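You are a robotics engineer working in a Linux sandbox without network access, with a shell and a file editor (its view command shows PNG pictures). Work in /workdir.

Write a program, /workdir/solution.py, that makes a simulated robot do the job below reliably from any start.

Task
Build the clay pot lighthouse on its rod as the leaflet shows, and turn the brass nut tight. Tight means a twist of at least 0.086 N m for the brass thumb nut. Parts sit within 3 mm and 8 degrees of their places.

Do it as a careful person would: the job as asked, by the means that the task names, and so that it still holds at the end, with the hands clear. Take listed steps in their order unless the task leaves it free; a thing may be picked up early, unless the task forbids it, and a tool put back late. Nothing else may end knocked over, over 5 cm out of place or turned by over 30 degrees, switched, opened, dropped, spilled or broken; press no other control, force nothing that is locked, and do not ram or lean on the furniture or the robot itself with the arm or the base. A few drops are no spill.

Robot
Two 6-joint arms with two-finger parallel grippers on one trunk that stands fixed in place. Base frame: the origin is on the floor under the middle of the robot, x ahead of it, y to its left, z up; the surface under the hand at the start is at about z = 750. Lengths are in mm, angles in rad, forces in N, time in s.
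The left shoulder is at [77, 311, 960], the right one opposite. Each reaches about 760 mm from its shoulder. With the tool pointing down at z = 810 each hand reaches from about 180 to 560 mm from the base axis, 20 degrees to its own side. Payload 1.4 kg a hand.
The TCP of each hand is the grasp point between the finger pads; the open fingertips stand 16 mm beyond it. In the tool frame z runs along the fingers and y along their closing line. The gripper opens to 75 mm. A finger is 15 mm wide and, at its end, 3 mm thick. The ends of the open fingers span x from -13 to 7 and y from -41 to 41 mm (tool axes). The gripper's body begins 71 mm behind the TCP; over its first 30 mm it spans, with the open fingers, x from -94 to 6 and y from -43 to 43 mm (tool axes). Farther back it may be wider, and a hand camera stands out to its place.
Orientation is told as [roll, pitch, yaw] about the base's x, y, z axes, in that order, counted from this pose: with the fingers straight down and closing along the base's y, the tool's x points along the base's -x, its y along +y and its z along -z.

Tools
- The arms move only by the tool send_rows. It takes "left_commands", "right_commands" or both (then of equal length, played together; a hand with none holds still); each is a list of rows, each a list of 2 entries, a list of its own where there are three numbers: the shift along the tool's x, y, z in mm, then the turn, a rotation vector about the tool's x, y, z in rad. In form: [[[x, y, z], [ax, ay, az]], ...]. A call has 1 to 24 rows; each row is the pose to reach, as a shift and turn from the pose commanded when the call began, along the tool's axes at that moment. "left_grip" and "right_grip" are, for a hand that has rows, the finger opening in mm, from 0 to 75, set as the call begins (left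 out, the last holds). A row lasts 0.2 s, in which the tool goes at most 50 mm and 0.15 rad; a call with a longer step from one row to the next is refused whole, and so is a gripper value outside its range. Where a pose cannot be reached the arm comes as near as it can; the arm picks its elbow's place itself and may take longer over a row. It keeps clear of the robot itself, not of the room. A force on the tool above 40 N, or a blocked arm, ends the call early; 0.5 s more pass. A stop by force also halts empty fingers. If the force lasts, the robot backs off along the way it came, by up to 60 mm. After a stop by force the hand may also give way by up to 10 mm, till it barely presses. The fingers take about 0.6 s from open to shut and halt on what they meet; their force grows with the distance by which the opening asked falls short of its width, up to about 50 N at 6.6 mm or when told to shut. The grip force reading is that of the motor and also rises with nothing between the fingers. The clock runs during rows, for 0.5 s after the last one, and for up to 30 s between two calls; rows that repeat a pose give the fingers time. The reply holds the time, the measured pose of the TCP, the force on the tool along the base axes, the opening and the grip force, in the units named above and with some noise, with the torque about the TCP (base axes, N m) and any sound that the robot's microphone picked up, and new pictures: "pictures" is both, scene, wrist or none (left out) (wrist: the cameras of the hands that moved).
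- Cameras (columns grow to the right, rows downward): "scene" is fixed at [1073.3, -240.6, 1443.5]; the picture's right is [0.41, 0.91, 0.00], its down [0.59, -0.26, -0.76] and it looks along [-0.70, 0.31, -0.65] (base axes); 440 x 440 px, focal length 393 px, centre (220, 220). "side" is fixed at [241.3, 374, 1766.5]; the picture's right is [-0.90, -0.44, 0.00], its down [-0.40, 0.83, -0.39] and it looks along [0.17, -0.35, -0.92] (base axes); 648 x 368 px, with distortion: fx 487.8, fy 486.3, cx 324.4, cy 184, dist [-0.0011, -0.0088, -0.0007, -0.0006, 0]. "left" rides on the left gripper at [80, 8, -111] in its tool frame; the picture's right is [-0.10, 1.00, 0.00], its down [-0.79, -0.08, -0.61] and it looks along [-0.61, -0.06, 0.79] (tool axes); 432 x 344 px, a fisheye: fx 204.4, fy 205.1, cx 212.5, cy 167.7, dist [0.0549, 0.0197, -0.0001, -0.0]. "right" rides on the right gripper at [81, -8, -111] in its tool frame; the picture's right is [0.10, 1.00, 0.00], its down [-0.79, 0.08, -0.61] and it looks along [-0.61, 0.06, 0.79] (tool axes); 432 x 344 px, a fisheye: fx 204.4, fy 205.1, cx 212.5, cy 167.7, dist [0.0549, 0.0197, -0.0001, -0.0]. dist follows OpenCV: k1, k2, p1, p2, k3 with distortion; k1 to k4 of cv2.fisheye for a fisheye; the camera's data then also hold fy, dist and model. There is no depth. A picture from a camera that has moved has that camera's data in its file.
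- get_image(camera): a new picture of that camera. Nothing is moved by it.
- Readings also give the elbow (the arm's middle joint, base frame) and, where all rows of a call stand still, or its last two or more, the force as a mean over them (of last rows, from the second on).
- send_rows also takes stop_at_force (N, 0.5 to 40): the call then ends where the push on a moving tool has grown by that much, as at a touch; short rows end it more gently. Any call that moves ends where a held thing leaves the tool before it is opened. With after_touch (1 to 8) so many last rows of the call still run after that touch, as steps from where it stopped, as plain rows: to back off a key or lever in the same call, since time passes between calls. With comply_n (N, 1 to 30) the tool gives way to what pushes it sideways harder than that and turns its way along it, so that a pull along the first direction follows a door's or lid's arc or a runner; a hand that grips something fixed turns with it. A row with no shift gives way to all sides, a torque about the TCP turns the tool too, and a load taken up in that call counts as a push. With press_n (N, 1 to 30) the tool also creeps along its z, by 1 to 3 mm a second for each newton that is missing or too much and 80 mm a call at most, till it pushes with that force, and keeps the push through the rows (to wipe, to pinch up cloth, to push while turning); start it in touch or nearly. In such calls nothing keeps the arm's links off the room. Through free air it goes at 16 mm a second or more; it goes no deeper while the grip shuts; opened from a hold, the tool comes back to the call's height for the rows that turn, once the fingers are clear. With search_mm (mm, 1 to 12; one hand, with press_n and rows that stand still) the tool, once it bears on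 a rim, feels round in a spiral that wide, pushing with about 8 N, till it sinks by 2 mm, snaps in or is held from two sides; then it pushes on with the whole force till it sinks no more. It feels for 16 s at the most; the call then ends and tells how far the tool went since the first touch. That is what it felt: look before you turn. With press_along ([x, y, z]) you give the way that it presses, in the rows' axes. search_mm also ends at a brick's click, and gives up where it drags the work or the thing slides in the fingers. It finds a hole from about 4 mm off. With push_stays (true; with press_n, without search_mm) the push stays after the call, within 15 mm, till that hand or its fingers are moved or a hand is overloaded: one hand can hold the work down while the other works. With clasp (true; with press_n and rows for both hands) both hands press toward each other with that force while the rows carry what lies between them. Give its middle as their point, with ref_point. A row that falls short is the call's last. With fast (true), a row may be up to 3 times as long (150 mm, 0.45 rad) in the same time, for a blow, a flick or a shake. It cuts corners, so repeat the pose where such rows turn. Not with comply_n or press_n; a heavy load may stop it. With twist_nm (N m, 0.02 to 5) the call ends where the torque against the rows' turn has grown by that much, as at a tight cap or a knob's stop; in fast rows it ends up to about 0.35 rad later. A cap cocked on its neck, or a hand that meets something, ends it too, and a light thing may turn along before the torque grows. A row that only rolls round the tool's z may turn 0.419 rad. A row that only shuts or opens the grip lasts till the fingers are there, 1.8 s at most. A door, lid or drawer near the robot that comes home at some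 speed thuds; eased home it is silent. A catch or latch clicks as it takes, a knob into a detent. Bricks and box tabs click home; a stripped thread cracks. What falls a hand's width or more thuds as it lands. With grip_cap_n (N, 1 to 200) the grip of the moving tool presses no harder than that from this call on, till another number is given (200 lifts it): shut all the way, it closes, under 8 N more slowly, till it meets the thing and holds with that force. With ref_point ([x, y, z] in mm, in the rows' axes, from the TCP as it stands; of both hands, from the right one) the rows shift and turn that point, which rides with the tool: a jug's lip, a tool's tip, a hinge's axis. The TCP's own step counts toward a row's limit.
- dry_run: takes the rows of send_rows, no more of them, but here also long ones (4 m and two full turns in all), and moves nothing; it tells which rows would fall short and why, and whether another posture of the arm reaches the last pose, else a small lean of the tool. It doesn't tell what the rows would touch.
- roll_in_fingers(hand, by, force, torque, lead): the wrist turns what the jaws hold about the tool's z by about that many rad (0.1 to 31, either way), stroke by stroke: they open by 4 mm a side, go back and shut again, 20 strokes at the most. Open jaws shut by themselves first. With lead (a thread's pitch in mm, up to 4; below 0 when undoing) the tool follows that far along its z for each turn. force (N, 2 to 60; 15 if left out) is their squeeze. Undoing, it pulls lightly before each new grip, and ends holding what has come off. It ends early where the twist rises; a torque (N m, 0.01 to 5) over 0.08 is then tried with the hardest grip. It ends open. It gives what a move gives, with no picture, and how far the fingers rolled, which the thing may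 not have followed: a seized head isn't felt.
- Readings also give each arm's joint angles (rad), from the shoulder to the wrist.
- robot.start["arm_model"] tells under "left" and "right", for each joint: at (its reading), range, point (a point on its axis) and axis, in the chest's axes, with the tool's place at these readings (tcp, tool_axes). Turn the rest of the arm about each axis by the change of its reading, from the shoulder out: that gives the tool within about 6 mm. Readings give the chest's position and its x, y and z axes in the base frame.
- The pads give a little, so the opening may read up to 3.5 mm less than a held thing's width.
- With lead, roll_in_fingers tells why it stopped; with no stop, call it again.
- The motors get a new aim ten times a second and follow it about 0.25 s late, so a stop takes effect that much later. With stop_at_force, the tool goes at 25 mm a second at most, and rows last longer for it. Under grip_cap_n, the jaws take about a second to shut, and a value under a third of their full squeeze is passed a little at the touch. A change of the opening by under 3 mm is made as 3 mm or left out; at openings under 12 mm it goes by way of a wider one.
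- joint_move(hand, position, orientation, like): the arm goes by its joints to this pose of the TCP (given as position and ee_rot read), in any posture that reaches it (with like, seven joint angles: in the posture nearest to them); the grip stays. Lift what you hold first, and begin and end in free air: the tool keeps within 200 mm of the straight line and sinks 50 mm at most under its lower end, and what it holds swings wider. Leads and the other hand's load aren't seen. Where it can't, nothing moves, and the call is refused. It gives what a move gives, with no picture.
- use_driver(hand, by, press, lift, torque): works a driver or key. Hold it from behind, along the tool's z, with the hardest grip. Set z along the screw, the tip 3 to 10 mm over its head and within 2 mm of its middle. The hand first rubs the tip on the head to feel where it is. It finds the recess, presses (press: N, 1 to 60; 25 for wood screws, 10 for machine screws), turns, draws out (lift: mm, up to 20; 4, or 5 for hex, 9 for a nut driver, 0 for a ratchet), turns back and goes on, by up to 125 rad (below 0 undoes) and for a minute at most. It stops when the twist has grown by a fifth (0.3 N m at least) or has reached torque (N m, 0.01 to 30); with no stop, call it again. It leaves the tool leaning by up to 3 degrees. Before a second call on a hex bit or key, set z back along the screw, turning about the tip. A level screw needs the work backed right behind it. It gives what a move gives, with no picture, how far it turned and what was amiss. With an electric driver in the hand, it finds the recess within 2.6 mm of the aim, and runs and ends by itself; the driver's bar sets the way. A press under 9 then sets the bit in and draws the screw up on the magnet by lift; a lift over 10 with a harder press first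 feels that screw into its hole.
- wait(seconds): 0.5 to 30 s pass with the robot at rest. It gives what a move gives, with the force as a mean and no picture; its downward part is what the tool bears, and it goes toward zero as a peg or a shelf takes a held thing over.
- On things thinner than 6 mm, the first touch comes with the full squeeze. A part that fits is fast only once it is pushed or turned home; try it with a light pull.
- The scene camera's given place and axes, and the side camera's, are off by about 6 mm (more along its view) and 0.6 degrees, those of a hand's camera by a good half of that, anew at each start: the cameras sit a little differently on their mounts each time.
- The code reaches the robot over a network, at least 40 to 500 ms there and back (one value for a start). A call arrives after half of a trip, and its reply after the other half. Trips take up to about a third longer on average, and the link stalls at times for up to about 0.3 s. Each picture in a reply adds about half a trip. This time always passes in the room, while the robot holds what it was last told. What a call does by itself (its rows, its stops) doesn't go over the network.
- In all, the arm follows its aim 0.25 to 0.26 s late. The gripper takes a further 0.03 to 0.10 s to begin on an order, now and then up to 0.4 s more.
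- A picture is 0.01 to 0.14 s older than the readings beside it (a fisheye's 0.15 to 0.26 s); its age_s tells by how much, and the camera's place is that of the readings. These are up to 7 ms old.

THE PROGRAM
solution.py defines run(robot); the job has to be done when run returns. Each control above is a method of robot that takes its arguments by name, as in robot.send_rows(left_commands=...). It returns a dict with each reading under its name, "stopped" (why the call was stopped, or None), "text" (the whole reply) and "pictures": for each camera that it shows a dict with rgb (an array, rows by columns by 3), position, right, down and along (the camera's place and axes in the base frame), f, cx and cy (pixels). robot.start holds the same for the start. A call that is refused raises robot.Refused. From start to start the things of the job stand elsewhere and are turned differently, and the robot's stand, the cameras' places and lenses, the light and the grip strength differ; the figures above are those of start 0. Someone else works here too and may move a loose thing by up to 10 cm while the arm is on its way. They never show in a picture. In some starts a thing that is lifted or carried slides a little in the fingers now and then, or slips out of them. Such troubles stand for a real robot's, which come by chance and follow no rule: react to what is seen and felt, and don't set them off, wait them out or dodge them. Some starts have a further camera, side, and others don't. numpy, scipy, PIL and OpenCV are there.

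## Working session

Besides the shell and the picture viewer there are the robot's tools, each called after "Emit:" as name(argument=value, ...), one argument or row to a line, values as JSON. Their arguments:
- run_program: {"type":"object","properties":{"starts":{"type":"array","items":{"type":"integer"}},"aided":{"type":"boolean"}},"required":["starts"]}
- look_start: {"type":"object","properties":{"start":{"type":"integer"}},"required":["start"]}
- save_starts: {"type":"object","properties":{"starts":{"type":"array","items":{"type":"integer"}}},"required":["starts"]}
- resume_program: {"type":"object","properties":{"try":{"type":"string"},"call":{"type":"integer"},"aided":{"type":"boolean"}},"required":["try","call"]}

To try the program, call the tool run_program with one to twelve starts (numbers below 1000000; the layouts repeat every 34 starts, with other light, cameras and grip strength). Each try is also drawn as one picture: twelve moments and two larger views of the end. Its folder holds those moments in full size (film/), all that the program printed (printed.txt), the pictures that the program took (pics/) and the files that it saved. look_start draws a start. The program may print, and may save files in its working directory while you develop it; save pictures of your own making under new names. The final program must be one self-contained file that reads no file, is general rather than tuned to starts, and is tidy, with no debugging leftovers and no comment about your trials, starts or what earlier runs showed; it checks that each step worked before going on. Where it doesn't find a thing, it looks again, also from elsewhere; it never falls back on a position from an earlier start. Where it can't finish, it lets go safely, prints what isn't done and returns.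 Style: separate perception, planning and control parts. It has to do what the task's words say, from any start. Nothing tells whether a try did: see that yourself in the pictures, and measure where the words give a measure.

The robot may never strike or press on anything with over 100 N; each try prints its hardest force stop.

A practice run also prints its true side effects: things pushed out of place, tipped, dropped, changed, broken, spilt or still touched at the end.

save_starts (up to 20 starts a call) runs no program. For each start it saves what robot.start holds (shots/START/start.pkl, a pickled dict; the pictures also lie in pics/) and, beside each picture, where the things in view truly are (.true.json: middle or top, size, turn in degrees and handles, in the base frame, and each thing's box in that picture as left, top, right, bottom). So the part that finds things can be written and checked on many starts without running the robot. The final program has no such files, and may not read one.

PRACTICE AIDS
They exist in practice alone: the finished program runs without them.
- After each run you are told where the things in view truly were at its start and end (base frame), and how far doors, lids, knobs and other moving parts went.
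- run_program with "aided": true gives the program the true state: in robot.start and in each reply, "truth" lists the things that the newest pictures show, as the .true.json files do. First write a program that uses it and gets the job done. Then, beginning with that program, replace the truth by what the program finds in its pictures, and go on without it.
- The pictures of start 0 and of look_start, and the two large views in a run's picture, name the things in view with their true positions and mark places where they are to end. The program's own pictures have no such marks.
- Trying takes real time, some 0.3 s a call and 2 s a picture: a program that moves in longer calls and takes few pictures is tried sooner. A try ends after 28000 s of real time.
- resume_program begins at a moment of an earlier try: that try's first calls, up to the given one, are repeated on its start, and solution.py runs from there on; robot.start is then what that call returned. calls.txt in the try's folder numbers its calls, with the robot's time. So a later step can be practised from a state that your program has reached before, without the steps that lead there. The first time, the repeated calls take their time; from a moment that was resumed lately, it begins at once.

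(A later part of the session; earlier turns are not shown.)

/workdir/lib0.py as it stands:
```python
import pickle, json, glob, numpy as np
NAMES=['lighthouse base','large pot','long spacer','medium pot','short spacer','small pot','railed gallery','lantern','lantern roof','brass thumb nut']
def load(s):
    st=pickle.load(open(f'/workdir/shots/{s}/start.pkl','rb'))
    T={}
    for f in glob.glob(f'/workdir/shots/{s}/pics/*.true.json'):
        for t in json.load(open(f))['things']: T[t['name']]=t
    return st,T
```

```bash
cd /workdir; cat > t1.py <<'E'
from lib0 import *
for s in range(14,40):
    st,T=load(s)
    b=T.get('green project board',{'centre':0,'yaw':0,'size':0})
    print(s,'board',b['centre'],b['yaw'],b['size'], 'others',[n for n in T if n not in NAMES and n!='green project board'])
    print('   ',' | '.join(f"{n.split()[0][:3]+n.split()[-1][:3]} {int(T[n]['centre'][0])},{int(T[n]['centre'][1])},{int(T[n]['foot_top_z'][0])}"+(f" TILT{T[n]['tilt']}" if T[n]['tilt'] else '') if n in T else n+' NONE' for n in NAMES))
import collections
A=[load(s)[1] for s in range(40)]
for n in NAMES+['pot lighthouse leaflet']:
    print(n, collections.Counter(tuple(a[n]['size']) for a in A if n in a))
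print([ (a['pot lighthouse leaflet']) for a in A if 'pot lighthouse leaflet' in a][:3])
E
python3 t1.py
python3 - <<'E'
import sys; sys.path.insert(0,'/workdir')
from lib0 import *
import cv2
for k in range(3):
    ims=[]
    for s in range(k*12,k*12+12):
        st,T=load(s); im=st['pictures']['scene']['rgb'].copy()
        cv2.putText(im,str(s),(5,25),0,0.9,(255,255,0),2); ims.append(im)
    M=np.vstack([np.hstack(ims[i*4:i*4+4]) for i in range(3)])
    cv2.imwrite(f'/workdir/m_scene{k}.png',M[...,::-1])
E
```

```text
14 board [415.0, 40.0, 754.0] -90.0 [700.0, 340.0, 9.0] others ['pot lighthouse leaflet']
    ligbas 497,117,759 | larpot 425,272,759 | lonspa 338,91,759 | medpot 265,3,759 | shospa 583,-102,759 | smapot 391,383,759 | raigal 414,-82,759 | lanlan 609,317,747 TILT90 | lanroo 354,-291,759 | branut 421,-252,759
15 board 0 0 0 others ['statice sprig', 'small cotton boll', 'seed head', 'bunny tail', 'straw flower', 'cotton boll']
    ligbas 490,28,759 | larpot 569,345,759 | lonspa 361,-17,759 | medpot 460,-129,759 | shospa 460,-246,759 | smapot 572,200,759 | raigal 304,-153,759 | lanlan 475,359,759 | lanroo 241,57,747 TILT27 | branut 443,233,759
16 board [467.0, 141.0, 754.0] -90.0 [700.0, 340.0, 9.0] others []
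    ligbas 542,98,759 | larpot 469,218,759 | lonspa 504,490,759 | medpot 419,-184,759 | shospa 564,-197,759 | smapot 375,392,759 | raigal 324,64,759 | lanlan 357,297,759 | lanroo 439,75,759 | branut 276,228,750
17 board [450.0, 93.0, 754.0] -85.0 [700.0, 340.0, 9.0] others []
    ligbas 546,216,759 | larpot 366,283,759 | lonspa 378,91,759 | medpot 486,-177,759 | shospa 634,-181,759 | smapot 456,432,759 | raigal 603,2,759 | lanlan 330,47,759 | lanroo 438,-43,759 | branut 441,-269,746 TILT43
18 board [472.0, -39.0, 754.0] -88.0 [700.0, 340.0, 9.0] others ['statice sprig', 'small cotton boll', 'bunny tail', 'seed head', 'cotton boll']
    ligbas 543,-177,759 | larpot 531,174,759 | lonspa 384,288,759 | medpot 427,-140,759 | shospa 590,-20,759 | smapot 302,58,759 | raigal 320,-236,759 | lanlan 583,358,750 | lanroo 374,-20,759 | branut 631,59,759
19 board [415.0, -10.0, 754.0] -90.0 [700.0, 340.0, 9.0] others ['pot lighthouse leaflet', 'statice sprig', 'seed head', 'small cotton boll', 'straw flower']
    ligbas 564,260,759 | larpot 444,278,759 | lonspa 552,-52,759 | medpot 516,-352,759 | shospa 610,-279,746 TILT90 | smapot 296,251,759 | raigal 370,-317,759 | lanlan 328,184,759 | lanroo 314,7,759 | branut 284,-183,759
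20 board [415.0, -10.0, 754.0] -90.0 [700.0, 340.0, 9.0] others ['pot lighthouse leaflet']
    ligbas 539,-160,759 | larpot 365,335,759 | lonspa 314,198,759 | medpot 536,-358,759 | shospa 229,13,750 | smapot 268,-76,759 | raigal 344,-10,759 | lanlan 305,55,759 | lanroo 337,-228,759 | branut 564,17,759
21 board [365.0, -10.0, 754.0] -90.0 [700.0, 340.0, 9.0] others ['pot lighthouse leaflet']
    ligbas 395,-10,759 | larpot 209,191,759 | lonspa 486,58,759 | medpot 456,-323,759 | shospa 330,-221,759 | smapot 367,265,759 | raigal 215,-305,759 | lanlan 524,-121,759 | lanroo 264,3,759 | branut 349,172,759
22 board [462.0, 102.0, 754.0] -87.0 [700.0, 340.0, 9.0] others ['statice sprig', 'seed head', 'small cotton boll', 'straw flower', 'bunny tail']
    ligbas 452,180,759 | larpot 346,397,759 | lonspa 331,201,759 | medpot 598,-210,759 | shospa 522,-139,759 | smapot 597,185,759 | raigal 371,-13,759 | lanlan 522,446,759 | lanroo 302,136,759 | branut 644,85,745 TILT43
23 board 0 0 0 others ['statice sprig', 'small cotton boll', 'bunny tail', 'seed head', 'cotton boll', 'straw flower']
    ligbas 439,27,759 | larpot 468,244,759 | lonspa 295,134,759 | medpot 284,-45,759 | shospa 526,-256,759 | smapot 331,350,747 TILT20 | raigal 249,-168,759 | lanlan 217,68,745 TILT90 | lanroo 425,-304,759 | branut 570,-169,759
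24 board [365.0, -10.0, 754.0] -90.0 [700.0, 340.0, 9.0] others ['pot lighthouse leaflet']
    ligbas 474,19,759 | larpot 503,293,759 | lonspa 250,-23,759 | medpot 411,-302,759 | shospa 352,-75,759 | smapot 185,183,747 TILT20 | raigal 221,-226,759 | lanlan 324,210,759 | lanroo 361,-130,759 | branut 339,-189,759
25 board [358.0, 153.0, 754.0] -88.0 [700.0, 340.0, 9.0] others ['statice sprig', 'seed head', 'small cotton boll', 'straw flower', 'bunny tail']
    ligbas 388,154,759 | larpot 260,157,759 | lonspa 366,453,759 | medpot 410,-152,759 | shospa 501,6,759 | smapot 506,221,759 | raigal 278,-151,759 | lanlan 310,396,759 | lanroo 345,279,759 | branut 232,236,759
26 board [418.0, 9.0, 754.0] -90.0 [700.0, 340.0, 9.0] others ['pot lighthouse leaflet', 'statice sprig']
    ligbas 473,64,759 | larpot 543,283,759 | lonspa 539,351,759 | medpot 457,-260,759 | shospa 343,-144,759 | smapot 346,332,759 | raigal 300,-14,759 | lanlan 292,240,759 | lanroo 549,-68,759 | branut 354,151,759
27 board [522.0, -90.0, 754.0] -89.0 [700.0, 340.0, 9.0] others ['bunny tail', 'cotton boll', 'straw flower', 'lemon yellow marker cap', 'grey marker cap']
    ligbas 457,73,759 | larpot 627,88,759 | lonspa 670,-32,759 | medpot 678,-388,759 | shospa 440,-320,759 | smapot 429,-136,759 | raigal 501,-387,759 | lanlan 364,105,759 | lanroo 503,-213,759 | branut 633,-286,759
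28 board [529.0, 77.0, 754.0] -89.0 [700.0, 340.0, 9.0] others ['statice sprig', 'seed head', 'bunny tail', 'cotton boll', 'straw flower']
    ligbas 418,-93,759 | larpot 439,369,759 | lonspa 331,242,750 | medpot 657,-40,759 | shospa 509,167,759 | smapot 509,249,759 | raigal 524,-233,759 | lanlan 724,295,745 TILT90 | lanroo 613,-168,759 | branut 328,134,750
29 board [365.0, 90.0, 754.0] -90.0 [700.0, 340.0, 9.0] others ['statice sprig', 'seed head', 'small cotton boll', 'straw flower', 'bunny tail']
    ligbas 327,207,759 | larpot 481,347,759 | lonspa 209,-9,759 | medpot 491,-248,759 | shospa 248,-54,759 | smapot 394,431,759 | raigal 262,-138,759 | lanlan 280,100,759 | lanroo 522,176,759 | branut 284,18,759
30 board [410.0, 1.0, 754.0] -89.0 [700.0, 340.0, 9.0] others ['statice sprig', 'seed head', 'pot lighthouse leaflet', 'small cotton boll', 'straw flower']
    ligbas 557,268,759 | larpot 428,183,759 | lonspa 445,80,759 | medpot 457,-167,759 | shospa 471,-371,746 TILT90 | smapot 242,131,759 | raigal 378,-287,759 | lanlan 420,7,759 | lanroo 575,125,759 | branut 247,-167,759
31 board [415.0, 90.0, 754.0] -90.0 [700.0, 340.0, 9.0] others ['statice sprig', 'seed head', 'small cotton boll', 'straw flower', 'bunny tail']
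    ligbas 359,116,759 | larpot 478,264,759 | lonspa 311,457,750 | medpot 445,-126,759 | shospa 484,-225,759 | smapot 331,250,759 | raigal 521,22,759 | lanlan 605,4,747 TILT68 | lanroo 278,-106,759 | branut 252,88,759
32 board [565.0, 79.0, 754.0] -90.0 [700.0, 340.0, 9.0] others []
    ligbas 456,-186,759 | larpot 594,370,759 | lonspa 362,214,746 TILT90 | medpot 618,-230,759 | shospa 463,-11,759 | smapot 470,76,759 | raigal 410,-42,759 | lanlan 594,205,759 | lanroo 483,-84,759 | branut 760,79,743 TILT143
33 board [417.0, -16.0, 754.0] -90.0 [700.0, 340.0, 9.0] others []
    ligbas 496,31,759 | larpot 303,50,759 | lonspa 381,292,759 | medpot 482,-377,747 TILT15 | shospa 568,-145,759 | smapot 304,226,759 | raigal 322,-304,759 | lanlan 382,364,747 TILT90 | lanroo 409,-132,759 | branut 296,-89,759
34 board [465.0, 40.0, 754.0] -90.0 [700.0, 340.0, 9.0] others ['statice sprig', 'small cotton boll', 'bunny tail', 'seed head', 'cotton boll']
    ligbas 514,94,759 | larpot 589,361,759 | lonspa 634,123,759 | medpot 547,-175,759 | shospa 407,58,759 | smapot 451,334,759 | raigal 411,-284,759 | lanlan 488,270,759 | lanroo 485,-71,759 | branut 434,223,759
35 board [363.0, -32.0, 754.0] -90.0 [700.0, 340.0, 9.0] others ['pot lighthouse leaflet', 'statice sprig', 'seed head', 'small cotton boll']
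    ligbas 388,32,759 | larpot 472,307,759 | lonspa 277,163,759 | medpot 450,-322,759 | shospa 201,-290,759 | smapot 342,189,759 | raigal 266,-18,759 | lanlan 274,-147,759 | lanroo 363,-288,759 | branut 264,-84,759
36 board [365.0, -10.0, 754.0] -90.0 [700.0, 340.0, 9.0] others ['pot lighthouse leaflet', 'statice sprig', 'seed head', 'small cotton boll', 'straw flower']
    ligbas 395,-10,759 | larpot 328,354,748 TILT12 | lonspa 402,149,759 | medpot 518,-96,759 | shospa 551,-207,748 TILT90 | smapot 234,103,759 | raigal 284,-92,759 | lanlan 532,12,759 | lanroo 272,2,759 | branut 221,-262,759
37 board [466.0, 40.0, 754.0] -88.0 [700.0, 340.0, 9.0] others ['statice sprig', 'small cotton boll', 'seed head', 'bunny tail', 'cotton boll']
    ligbas 526,106,759 | larpot 588,245,759 | lonspa 463,193,759 | medpot 570,-190,759 | shospa 480,-266,759 | smapot 328,267,759 | raigal 357,-171,759 | lanlan 458,281,759 | lanroo 604,-93,759 | branut 373,15,759
38 board [517.0, 58.0, 754.0] -90.0 [700.0, 340.0, 9.0] others []
    ligbas 436,-163,759 | larpot 652,359,759 | lonspa 333,-26,750 | medpot 580,42,759 | shospa 476,163,759 | smapot 381,215,759 | raigal 429,77,759 | lanlan 618,169,759 | lanroo 668,-11,759 | branut 413,-41,759
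39 board [424.0, 49.0, 754.0] -91.0 [700.0, 340.0, 9.0] others []
    ligbas 540,-93,759 | larpot 383,325,759 | lonspa 228,-82,750 | medpot 481,-250,759 | shospa 562,-236,759 | smapot 400,112,759 | raigal 402,-66,759 | lanlan 384,189,759 | lanroo 565,160,759 | branut 257,10,759
lighthouse base Counter({(120.0, 120.0, 213.0): 40})
large pot Counter({(71.0, 71.0, 60.0): 40})
long spacer Counter({(19.0, 19.0, 41.0): 40})
medium pot Counter({(59.0, 59.0, 50.0): 40})
short spacer Counter({(19.0, 19.0, 32.0): 40})
small pot Counter({(47.0, 47.0, 40.0): 40})
railed gallery Counter({(52.0, 52.0, 16.0): 40})
lantern Counter({(26.0, 26.0, 26.0): 40})
lantern roof Counter({(42.0, 42.0, 18.0): 40})
brass thumb nut Counter({(23.0, 23.0, 18.0): 40})
pot lighthouse leaflet Counter({(420.0, 193.0, 265.0): 16})
[{'name': 'pot lighthouse leaflet', 'centre': [658.0, -118.0, 883.0], 'size': [420.0, 193.0, 265.0], 'yaw': -92.0, 'tilt': 0, 'foot_top_z': [750.0, 1015.0], 'box': [37, 190, 226, 330]}, {'name': 'pot lighthouse leaflet', 'centre': [665.0, -50.0, 883.0], 'size': [420.0, 193.0, 265.0], 'yaw': -90.0, 'tilt': 0, 'foot_top_z': [750.0, 1015.0], 'box': [61, 189, 246, 329]}, {'name': 'pot lighthouse leaflet', 'centre': [528.0, -400.0, 883.0], 'size': [420.0, 193.0, 265.0], 'yaw': -134.0, 'tilt': 0, 'foot_top_z': [750.0, 1015.0], 'box': [-43, 133, 73, 316]}]
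```

View /workdir/m_scene0.png

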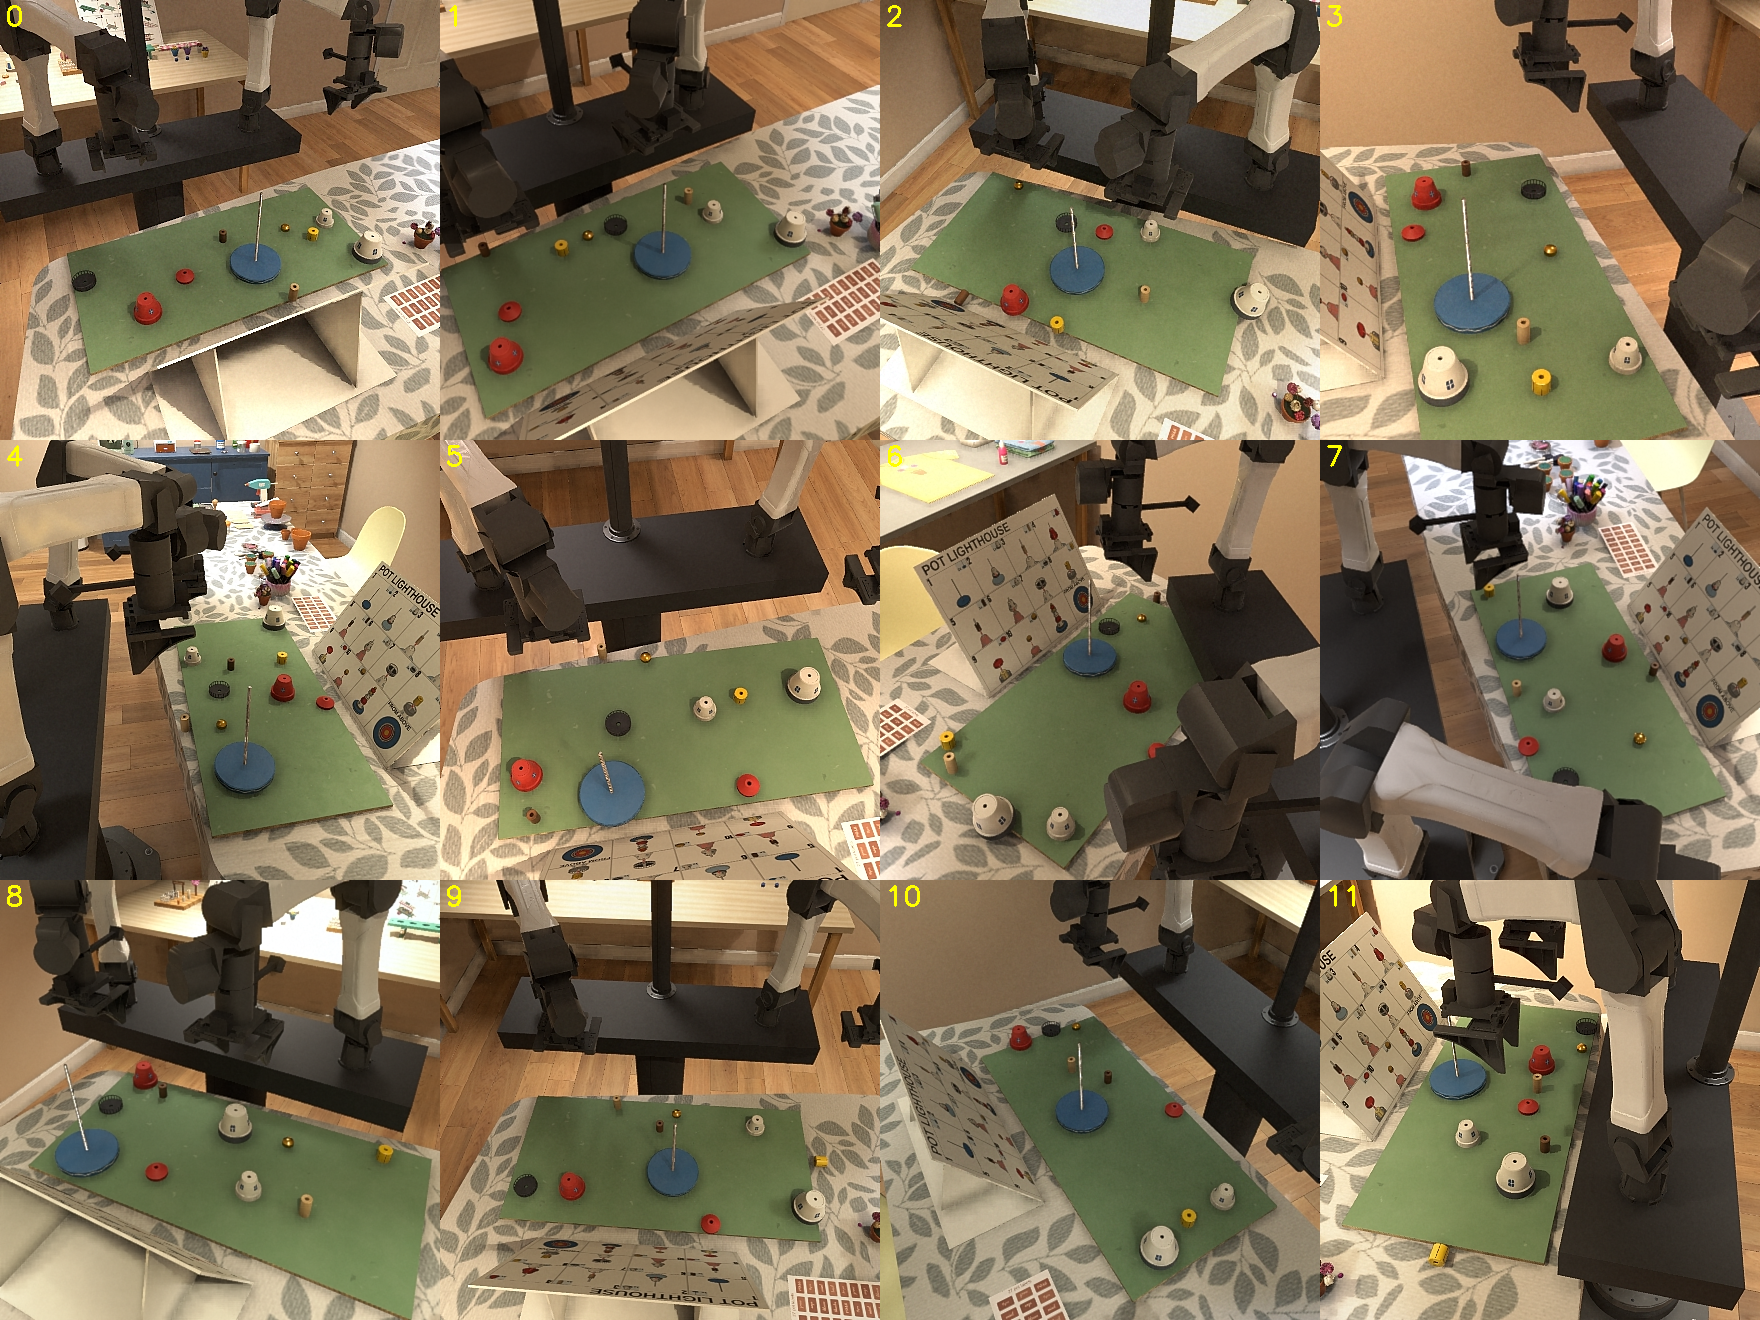

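View /workdir/m_scene1.png

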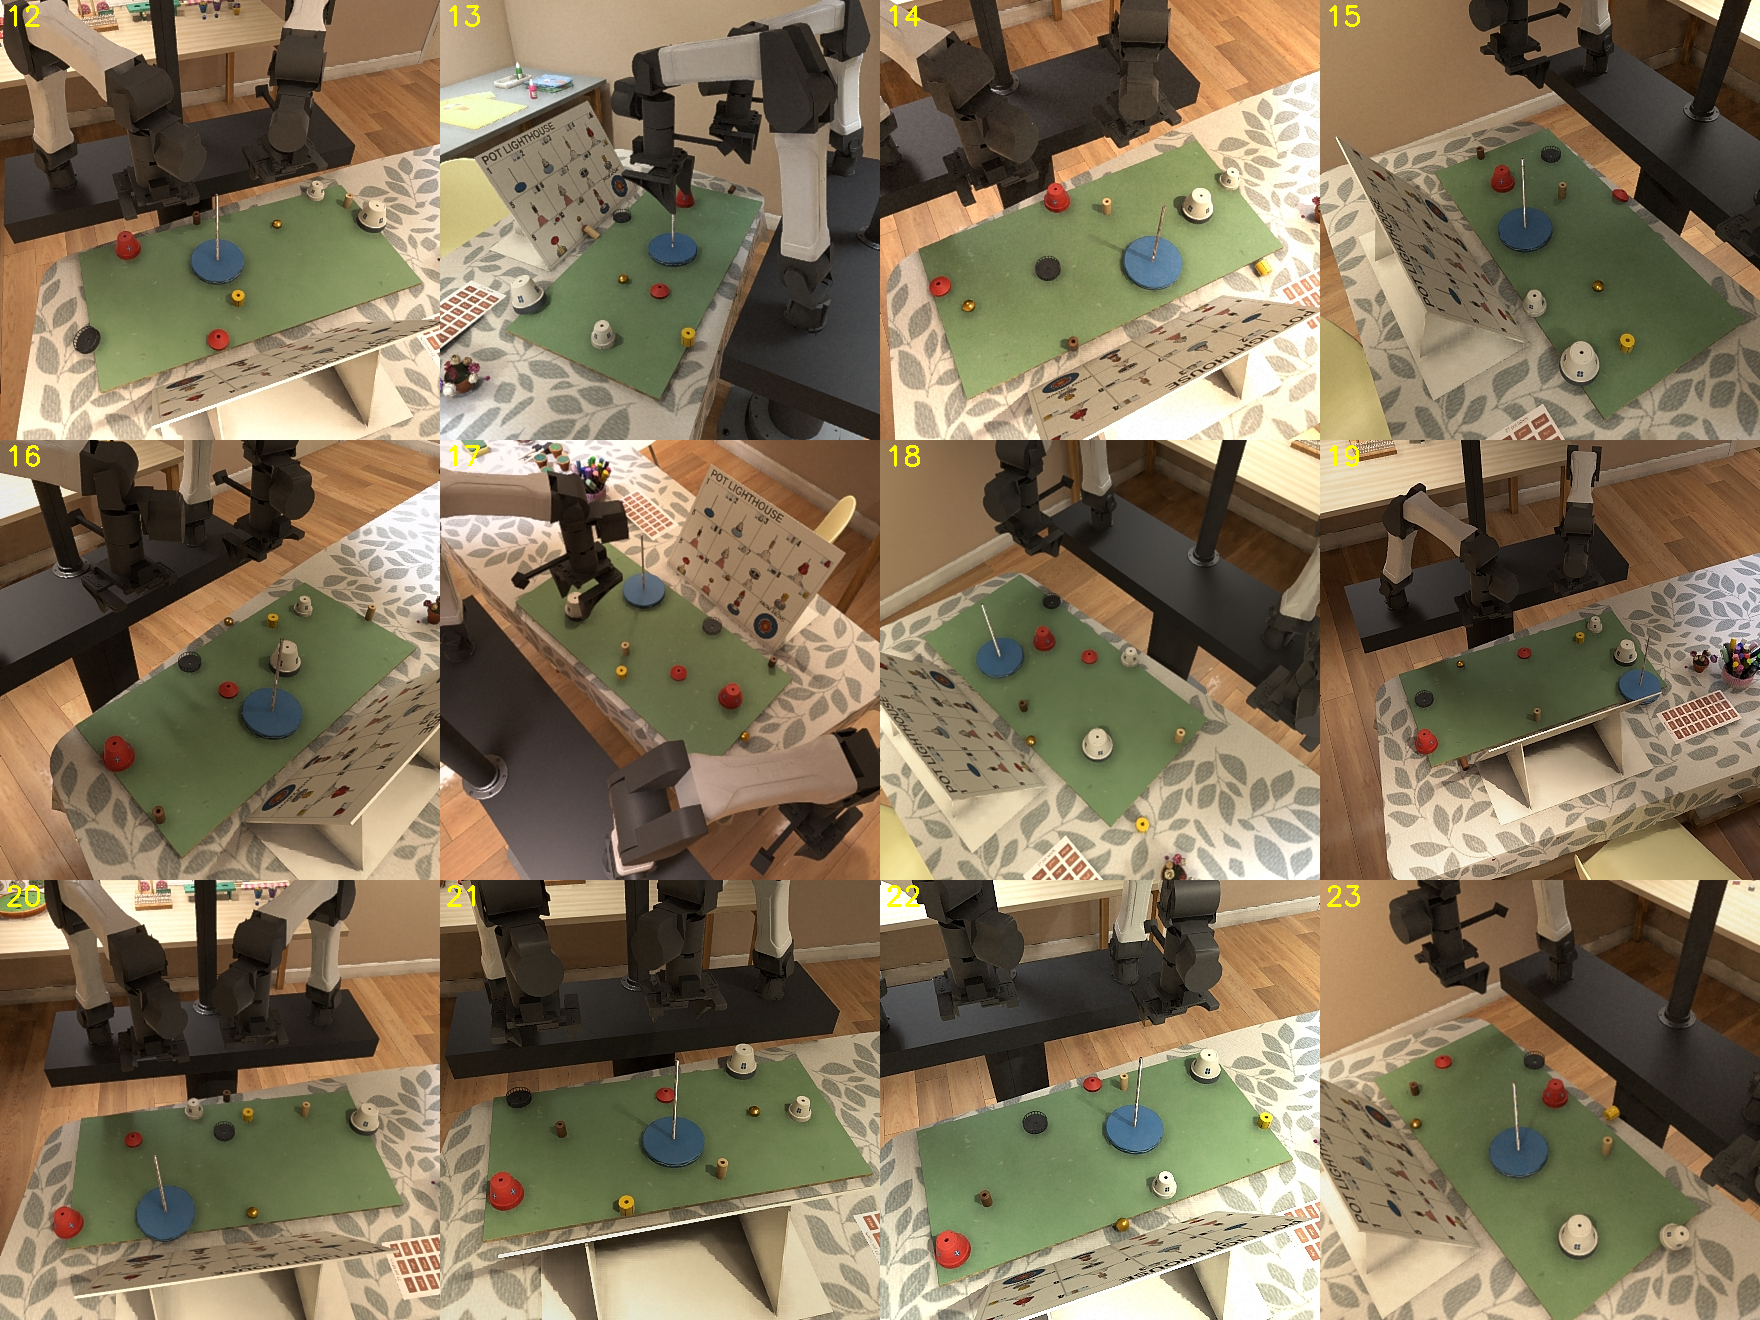

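View /workdir/m_scene2.png

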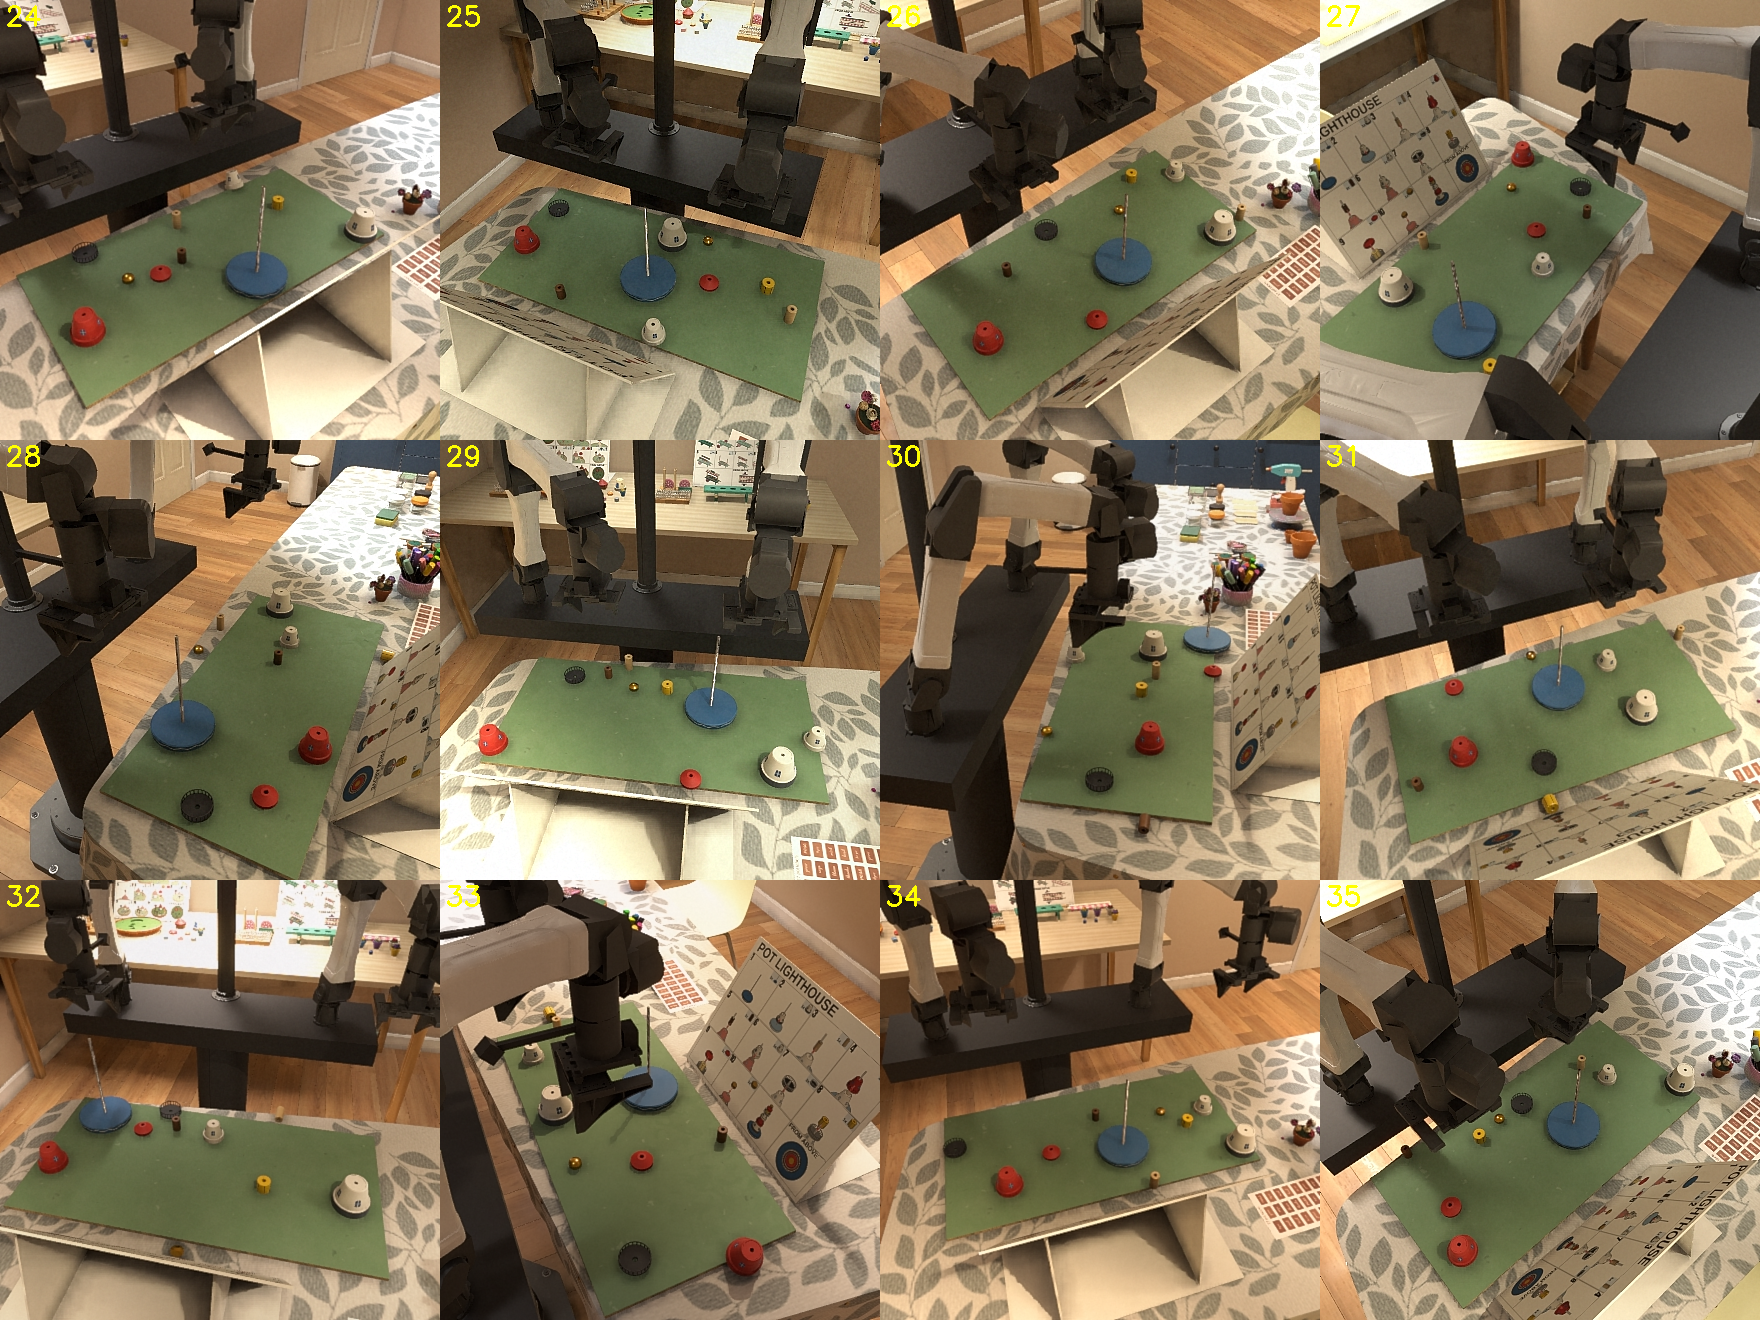

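```bash
cd /workdir; cat > t2.py <<'E'
from lib0 import *
from scipy.spatial.transform import Rotation as Ro
np.set_printoptions(precision=3,suppress=True)
def zero(m,qref):
    P=np.array(m['point'],float);A=np.array(m['axis'],float);at=np.array(m['at'])
    R=np.eye(3);t=np.zeros(3);pts=[];axs=[]
    for i in range(7):
        pts.append(R@P[i]+t);axs.append(R@A[i])
        if i==2: continue
        Ri=Ro.from_rotvec(A[i]/np.linalg.norm(A[i])*(qref[i]-at[i])).as_matrix()
        t=t+R@(P[i]-Ri@P[i]);R=R@Ri
    return np.array(pts),np.array(axs),R@np.array(m['tcp'])+t,(R@np.array(m['tool_axes']).T)
for s in (0,1,7):
  st,T=load(s)
  print(st['chest position'],st['chest axes'])
  for h in ('left','right'):
    p,a,tcp,R=zero(st['arm_model'][h],[0,0,0,np.pi/2,0,np.pi/2,0])
    print(s,h); print(np.hstack([p,a])); print(tcp,R.T)
E
python3 t2.py | head -70
```

```text
[-0.0, -0.2, 959.9] [[1.0, -0.0004, 0.0], [0.0004, 1.0, 0.0], [0.0, 0.0, 1.0]]
0 left
[[ 60.    300.    -40.9     0.      0.     -1.   ]
 [ 79.997 300.011   0.     -0.      1.      0.   ]
 [ 79.997 300.011   0.      0.      0.      0.   ]
 [ 79.963 299.983 263.97   -0.      1.      0.   ]
 [324.992 299.916 324.043  -0.      1.     -0.   ]
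 [398.987 299.999 363.582  -0.     -0.      1.   ]
 [434.308 299.933 324.027  -1.     -0.     -0.   ]]
[565.306 300.036 280.038] [[ 0.  0. -1.]
 [-0.  1.  0.]
 [ 1.  0.  0.]]
0 right
[[  60.    -300.     -40.9      0.       0.       1.   ]
 [  79.97  -300.004    0.      -0.       1.       0.   ]
 [  79.97  -300.004    0.       0.       0.       0.   ]
 [  79.996 -299.992  264.047   -0.       1.      -0.   ]
 [ 324.983 -299.989  324.03    -0.       1.      -0.   ]
 [ 399.018 -299.994  363.532    0.       0.      -1.   ]
 [ 434.285 -300.023  324.063    1.       0.       0.   ]]
[ 565.306 -300.022  280.011] [[ 0. -0. -1.]
 [-0.  1.  0.]
 [ 1.  0.  0.]]
[0.0, 0.0, 960.1] [[1.0, -0.0004, 0.0], [0.0004, 1.0, 0.0], [0.0, 0.0, 1.0]]
1 left
[[ 60.    300.    -40.9     0.      0.     -1.   ]
 [ 80.011 299.952   0.     -0.      1.      0.   ]
 [ 80.011 299.952   0.      0.      0.      0.   ]
 [ 80.006 300.026 263.975  -0.      1.     -0.   ]
 [324.979 300.015 324.031  -0.      1.     -0.   ]
 [398.956 300.062 363.539  -0.     -0.      1.   ]
 [434.282 300.015 324.047  -1.     -0.     -0.   ]]
[565.301 300.059 280.099] [[ 0. -0. -1.]
 [-0.  1. -0.]
 [ 1.  0.  0.]]
1 right
[[  60.    -300.     -40.9      0.       0.       1.   ]
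 [  80.01  -299.953    0.      -0.       1.       0.   ]
 [  80.01  -299.953    0.       0.       0.       0.   ]
 [  79.996 -300.007  264.025   -0.       1.      -0.   ]
 [ 325.028 -299.991  324.027   -0.       1.       0.   ]
 [ 398.997 -299.953  363.511   -0.      -0.      -1.   ]
 [ 434.329 -299.966  323.956    1.       0.      -0.   ]]
[ 565.377 -299.966  279.996] [[-0.  0. -1.]
 [-0.  1.  0.]
 [ 1.  0. -0.]]
[0.0, 0.0, 960.2] [[1.0, -0.0004, 0.0], [0.0004, 1.0, 0.0], [0.0, 0.0, 1.0]]
7 left
[[ 60.    300.    -40.9     0.      0.     -1.   ]
 [ 80.036 299.946   0.     -0.      1.      0.   ]
 [ 80.036 299.946   0.      0.      0.      0.   ]
 [ 80.031 299.981 264.006  -0.      1.     -0.   ]
 [325.033 300.019 323.938  -0.      1.     -0.   ]
 [399.024 300.002 363.424   0.      0.      1.   ]
 [434.336 300.03  323.943  -1.     -0.      0.   ]]
[565.262 300.016 279.914] [[-0.  0. -1.]
 [-0.  1.  0.]
 [ 1.  0. -0.]]
7 right
[[  60.    -300.     -40.9      0.       0.       1.   ]
 [  80.014 -299.961    0.      -0.       1.       0.   ]
 [  80.014 -299.961    0.       0.       0.       0.   ]
 [  80.015 -299.993  264.036   -0.       1.      -0.   ]
 [ 324.96  -299.941  324.021   -0.       1.       0.   ]
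 [ 398.982 -299.999  363.604    0.       0.      -1.   ]
 [ 434.27  -299.964  324.018    1.       0.       0.   ]]
[ 565.298 -299.994  280.097] [[ 0.  0. -1.]
 [-0.  1.  0.]
 [ 1.  0.  0.]]
```

```bash
cd /workdir; cat > solution.py <<'E'
import numpy as np, os, sys, time
from scipy.spatial.transform import Rotation as Ro
def run(robot):
    print(os.getcwd(), sys.version, os.path.exists('/workdir/lib0.py'), [a for a in dir(robot) if not a.startswith('_')])
    print(robot.start.get('truth'))
    for p,o in [([560,60,1000],[0,-0.35,0.3]),([610,130,990],[0,-0.35,0.1]),([610,0,990],[0,-0.35,0.1]),([610,-110,990],[0,-0.35,0.1]),
                ([570,-110,900],[0,-0.35,0.1]),([570,0,900],[0,-0.35,0.1]),([570,120,900],[0,-0.35,0.1])]:
        try:
            r=robot.joint_move(hand='right',position=p,orientation=o)
            print(r['text'])
            r=robot.get_image(camera='right')
            print(r['text'], list(r))
        except robot.Refused as e:
            print('refused',e)
    r=robot.dry_run(right_commands=[[[0,0,-50],[0,0,0]],[[-400,0,0],[0,0,0]]]); print(r)
    r=robot.send_rows(right_commands=[[[0,0,-50],[0,0,0]]],right_grip=30,pictures='both'); print(r['text'],list(r['pictures']))
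    r=robot.wait(seconds=0.5); print(r['text'])
E
```

```text
(no output)
```

Emit:
run_program(
  starts=[29],
  aided=true,
)

```text
start 29: the program ran to its end; ended at 7 s after 11 calls; force stops 0; side effects: none; picture: runs/003_start29/film.png
truly, at the start (base frame, mm): lighthouse base middle [327.0, 207.0, 866.0], turned -177.0 degrees; large pot middle [481.0, 347.0, 789.0], turned -105.0 degrees; long spacer middle [209.0, -9.0, 779.0], turned -113.0 degrees; medium pot middle [491.0, -248.0, 784.0], turned 89.0 degrees; short spacer middle [248.0, -54.0, 775.0], turned -83.0 degrees; small pot middle [394.0, 431.0, 779.0], turned -93.0 degrees; railed gallery middle [262.0, -138.0, 767.0], turned -101.0 degrees; lantern middle [280.0, 100.0, 772.0], turned -77.0 degrees; lantern roof middle [522.0, 176.0, 768.0], turned -98.0 degrees; brass thumb nut middle [284.0, 18.0, 768.0], turned -78.0 degrees; green project board middle [365.0, 90.0, 754.0], turned -90.0 degrees; statice sprig middle [491.0, 549.0, 793.0], turned 180.0 degrees; seed head middle [506.0, 546.0, 794.0], turned 180.0 degrees; small cotton boll middle [487.0, 559.0, 788.0], turned 180.0 degrees; straw flower middle [520.0, 554.0, 799.0], turned 180.0 degrees; bunny tail middle [504.0, 573.0, 799.0], turned 180.0 degrees
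truly, at the end (base frame, mm): lighthouse base middle [327.0, 207.0, 866.0], turned -177.0 degrees; large pot middle [481.0, 347.0, 789.0], turned -105.0 degrees; long spacer middle [209.0, -9.0, 779.0], turned -113.0 degrees; medium pot middle [491.0, -248.0, 784.0], turned 89.0 degrees; short spacer middle [248.0, -54.0, 775.0], turned -83.0 degrees; small pot middle [394.0, 431.0, 779.0], turned -93.0 degrees; railed gallery middle [262.0, -138.0, 767.0], turned -101.0 degrees; lantern middle [280.0, 100.0, 772.0], turned -77.0 degrees; lantern roof middle [522.0, 176.0, 768.0], turned -98.0 degrees; brass thumb nut middle [284.0, 18.0, 768.0], turned -78.0 degrees; pot lighthouse leaflet middle [665.0, 50.0, 883.0], turned -90.0 degrees; green project board middle [365.0, 90.0, 754.0], turned -90.0 degrees; statice sprig middle [491.0, 549.0, 793.0], turned 180.0 degrees; seed head middle [506.0, 546.0, 794.0], turned 180.0 degrees; small cotton boll middle [487.0, 559.0, 788.0], turned 180.0 degrees; straw flower middle [520.0, 554.0, 799.0], turned 180.0 degrees
, 193.0, 265.0], 'yaw': -90.0, 'tilt': 0, 'foot_top_z': [750.0, 1015.0]}, {'name': 'green project board', 'centre': [365.0, 90.0, 754.0], 'size': [700.0, 340.0, 9.0], 'yaw': -90.0, 'tilt': 0, 'foot_top_z': [750.0, 759.0]}, {'name': 'statice sprig', 'centre': [491.0, 549.0, 793.0], 'size': [22.0, 16.0, 29.0], 'yaw': 180.0, 'tilt': 0, 'foot_top_z': [779.0, 807.0]}, {'name': 'seed head', 'centre': [506.0, 546.0, 794.0], 'size': [14.0, 18.0, 31.0], 'yaw': 180.0, 'tilt': 0, 'foot_top_z': [779.0, 809.0]}, {'name': 'small cotton boll', 'centre': [487.0, 559.0, 788.0], 'size': [24.0, 14.0, 19.0], 'yaw': 180.0, 'tilt': 0, 'foot_top_z': [779.0, 798.0]}, {'name': 'straw flower', 'centre': [520.0, 554.0, 799.0], 'size':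 [15.0, 14.0, 41.0], 'yaw': 180.0, 'tilt': 0, 'foot_top_z': [779.0, 820.0]}], 'pictures': {}}
time: 5.4
left_position: [337.5, 268.8, 1010.5]
left_ee_rot: [-0.01, 0.0, 0.002]
left_force: [-0.4, 0.1, -0.9]
left_moment: [0.01, -0.02, -0.01]
left_gripper_width: 75.1
left_finger_force: 0.0
left_joint angles: [0.093, 0.201, 0.0, 1.484, 1.457, 1.562, 0.093]
left_elbow: [132.0, 293.2, 1219.1]
right_position: [550.9, -115.0, 924.5]
right_ee_rot: [-0.007, -0.318, 0.099]
right_force: [0.7, 0.9, -0.6]
right_moment: [-0.02, 0.05, -0.03]
right_gripper_width: 30.2
right_finger_force: 0.1
right_joint angles: [0.368, 1.131, 0.0, 0.297, 1.408, 1.662, 0.257]
right_elbow: [302.0, -207.1, 1072.1]
right hand out of reach, approached as far as the arm can: row 1 (row 1: the arm can't take that pose from this posture; short by 11.0 mm and 0.0 rad)
right joints allow a turn about the tool's z of: [0.175, -0.175]
chest position: [-0.0, -0.1, 960.1]
chest axes: [[1.0, 0.0, 0.0], [0.0, 1.0, 0.0], [0.0, 0.0, 1.0]] ['scene', 'right']
time: 6.9
left_position: [337.5, 268.8, 1010.5]
left_ee_rot: [-0.01, 0.0, 0.002]
left_force: [-0.6, 0.1, -0.2]
left_mean force: [0.14, -0.31, -0.1]
left_moment: [0.03, 0.0, 0.01]
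left_gripper_width: 75.1
left_finger_force: 0.0
left_joint angles: [0.093, 0.201, 0.0, 1.484, 1.457, 1.562, 0.093]
left_elbow: [132.0, 293.2, 1219.1]
right_position: [550.9, -114.9, 924.6]
right_ee_rot: [-0.007, -0.318, 0.099]
right_force: [1.2, 0.1, 0.3]
right_mean force: [1.15, 0.44, -0.08]
right_moment: [-0.02, 0.03, 0.01]
right_gripper_width: 30.2
right_finger_force: 0.1
right_joint angles: [0.368, 1.131, 0.0, 0.297, 1.408, 1.662, 0.257]
right_elbow: [301.0, -207.0, 1072.1]
chest position: [-0.0, -0.1, 960.1]
chest axes: [[1.0, 0.0, 0.0], [0.0, 1.0, 0.0], [0.0, 0.0, 1.0]]
```

```bash
cd /workdir; ls -R runs/003_start29 | head -40; cat runs/003_start29/calls.txt; cut -c1-400 runs/003_start29/printed.txt | grep -v '^left\|^chest' | head -70
```

```text
runs/003_start29:
calls.txt
film
film.png
pics
printed.txt
solution.py

runs/003_start29/film:
00_0s.png
01_0s.png
02_0s.png
03_5s.png
04_5s.png
05_5s.png
06_5s.png
07_5s.png
08_5s.png
09_7s.png
10_7s.png
11_7s.png

runs/003_start29/pics:
000_left.json
000_left.png
000_right.json
000_right.png
000_scene.json
000_scene.png
000_side.json
000_side.png
006_right.json
006_right.png
010_right.json
010_right.png
010_scene.json
010_scene.png
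1 2.7 s joint_move
2 3.0 s get_image
3 3.9 s dry_run
4 5.4 s send_rows
5 6.9 s wait
/workdir/runs/003_start29 3.13.15 (main, Aug  5 2026, 12:25:43) [GCC 15.3.0] True ['Refused', 'start']
[{'name': 'lighthouse base', 'centre': [327.0, 207.0, 866.0], 'size': [120.0, 120.0, 213.0], 'yaw': -177.0, 'tilt': 0, 'foot_top_z': [759.0, 972.0]}, {'name': 'large pot', 'centre': [481.0, 347.0, 789.0], 'size': [71.0, 71.0, 60.0], 'yaw': -105.0, 'tilt': 0, 'foot_top_z': [759.0, 819.0]}, {'name': 'long spacer', 'centre': [209.0, -9.0, 779.0], 'size': [19.0, 19.0, 41.0], 'yaw': -113.0, 'tilt': 0, 
refused it found no way there; nothing moved
refused it found no way there; nothing moved
refused it found no way there; nothing moved
refused it found no way there; nothing moved
time: 2.7
right_position: [570.5, -109.5, 910.2]
right_ee_rot: [0.011, -0.37, 0.094]
right_force: [-0.1, 0.1, 0.1]
right_moment: [0.0, 0.04, 0.0]
right_gripper_width: 75.1
right_finger_force: 0.1
right_joint angles: [0.363, 1.173, 0.0, 0.281, 1.326, 1.656, 0.251]
right_elbow: [306.1, -206.0, 1062.0]
taken ['stopped', 'text', 'taken', 'truth', 'pictures']
refused it found no way there; nothing moved
refused it found no way there; nothing moved
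{'stopped': None, 'text': "right hand would fall short: row 1, 2 (row 1: the arm can't take that pose from this posture; short by 10.0 mm and 0.0 rad; no clear posture reaches the last pose from here)", 'right hand would fall short': "row 1, 2 (row 1: the arm can't take that pose from this posture; short by 10.0 mm and 0.0 rad; no clear posture reaches the last pose from here)", 'truth': [{'name':
time: 5.4
right_position: [550.9, -115.0, 924.5]
right_ee_rot: [-0.007, -0.318, 0.099]
right_force: [0.7, 0.9, -0.6]
right_moment: [-0.02, 0.05, -0.03]
right_gripper_width: 30.2
right_finger_force: 0.1
right_joint angles: [0.368, 1.131, 0.0, 0.297, 1.408, 1.662, 0.257]
right_elbow: [302.0, -207.1, 1072.1]
right hand out of reach, approached as far as the arm can: row 1 (row 1: the arm can't take that pose from this posture; short by 11.0 mm and 0.0 rad)
right joints allow a turn about the tool's z of: [0.175, -0.175]
time: 6.9
right_position: [550.9, -114.9, 924.6]
right_ee_rot: [-0.007, -0.318, 0.099]
right_force: [1.2, 0.1, 0.3]
right_mean force: [1.15, 0.44, -0.08]
right_moment: [-0.02, 0.03, 0.01]
right_gripper_width: 30.2
right_finger_force: 0.1
right_joint angles: [0.368, 1.131, 0.0, 0.297, 1.408, 1.662, 0.257]
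right_elbow: [301.0, -207.0, 1072.1]
```

```bash
cd /workdir; python3 -c "
import cv2
im=cv2.imread('runs/003_start29/pics/006_right.png'); cv2.imwrite('v.png',cv2.resize(im,None,fx=2.5,fy=2.5,interpolation=cv2.INTER_CUBIC))"
```

```text
(no output)
```

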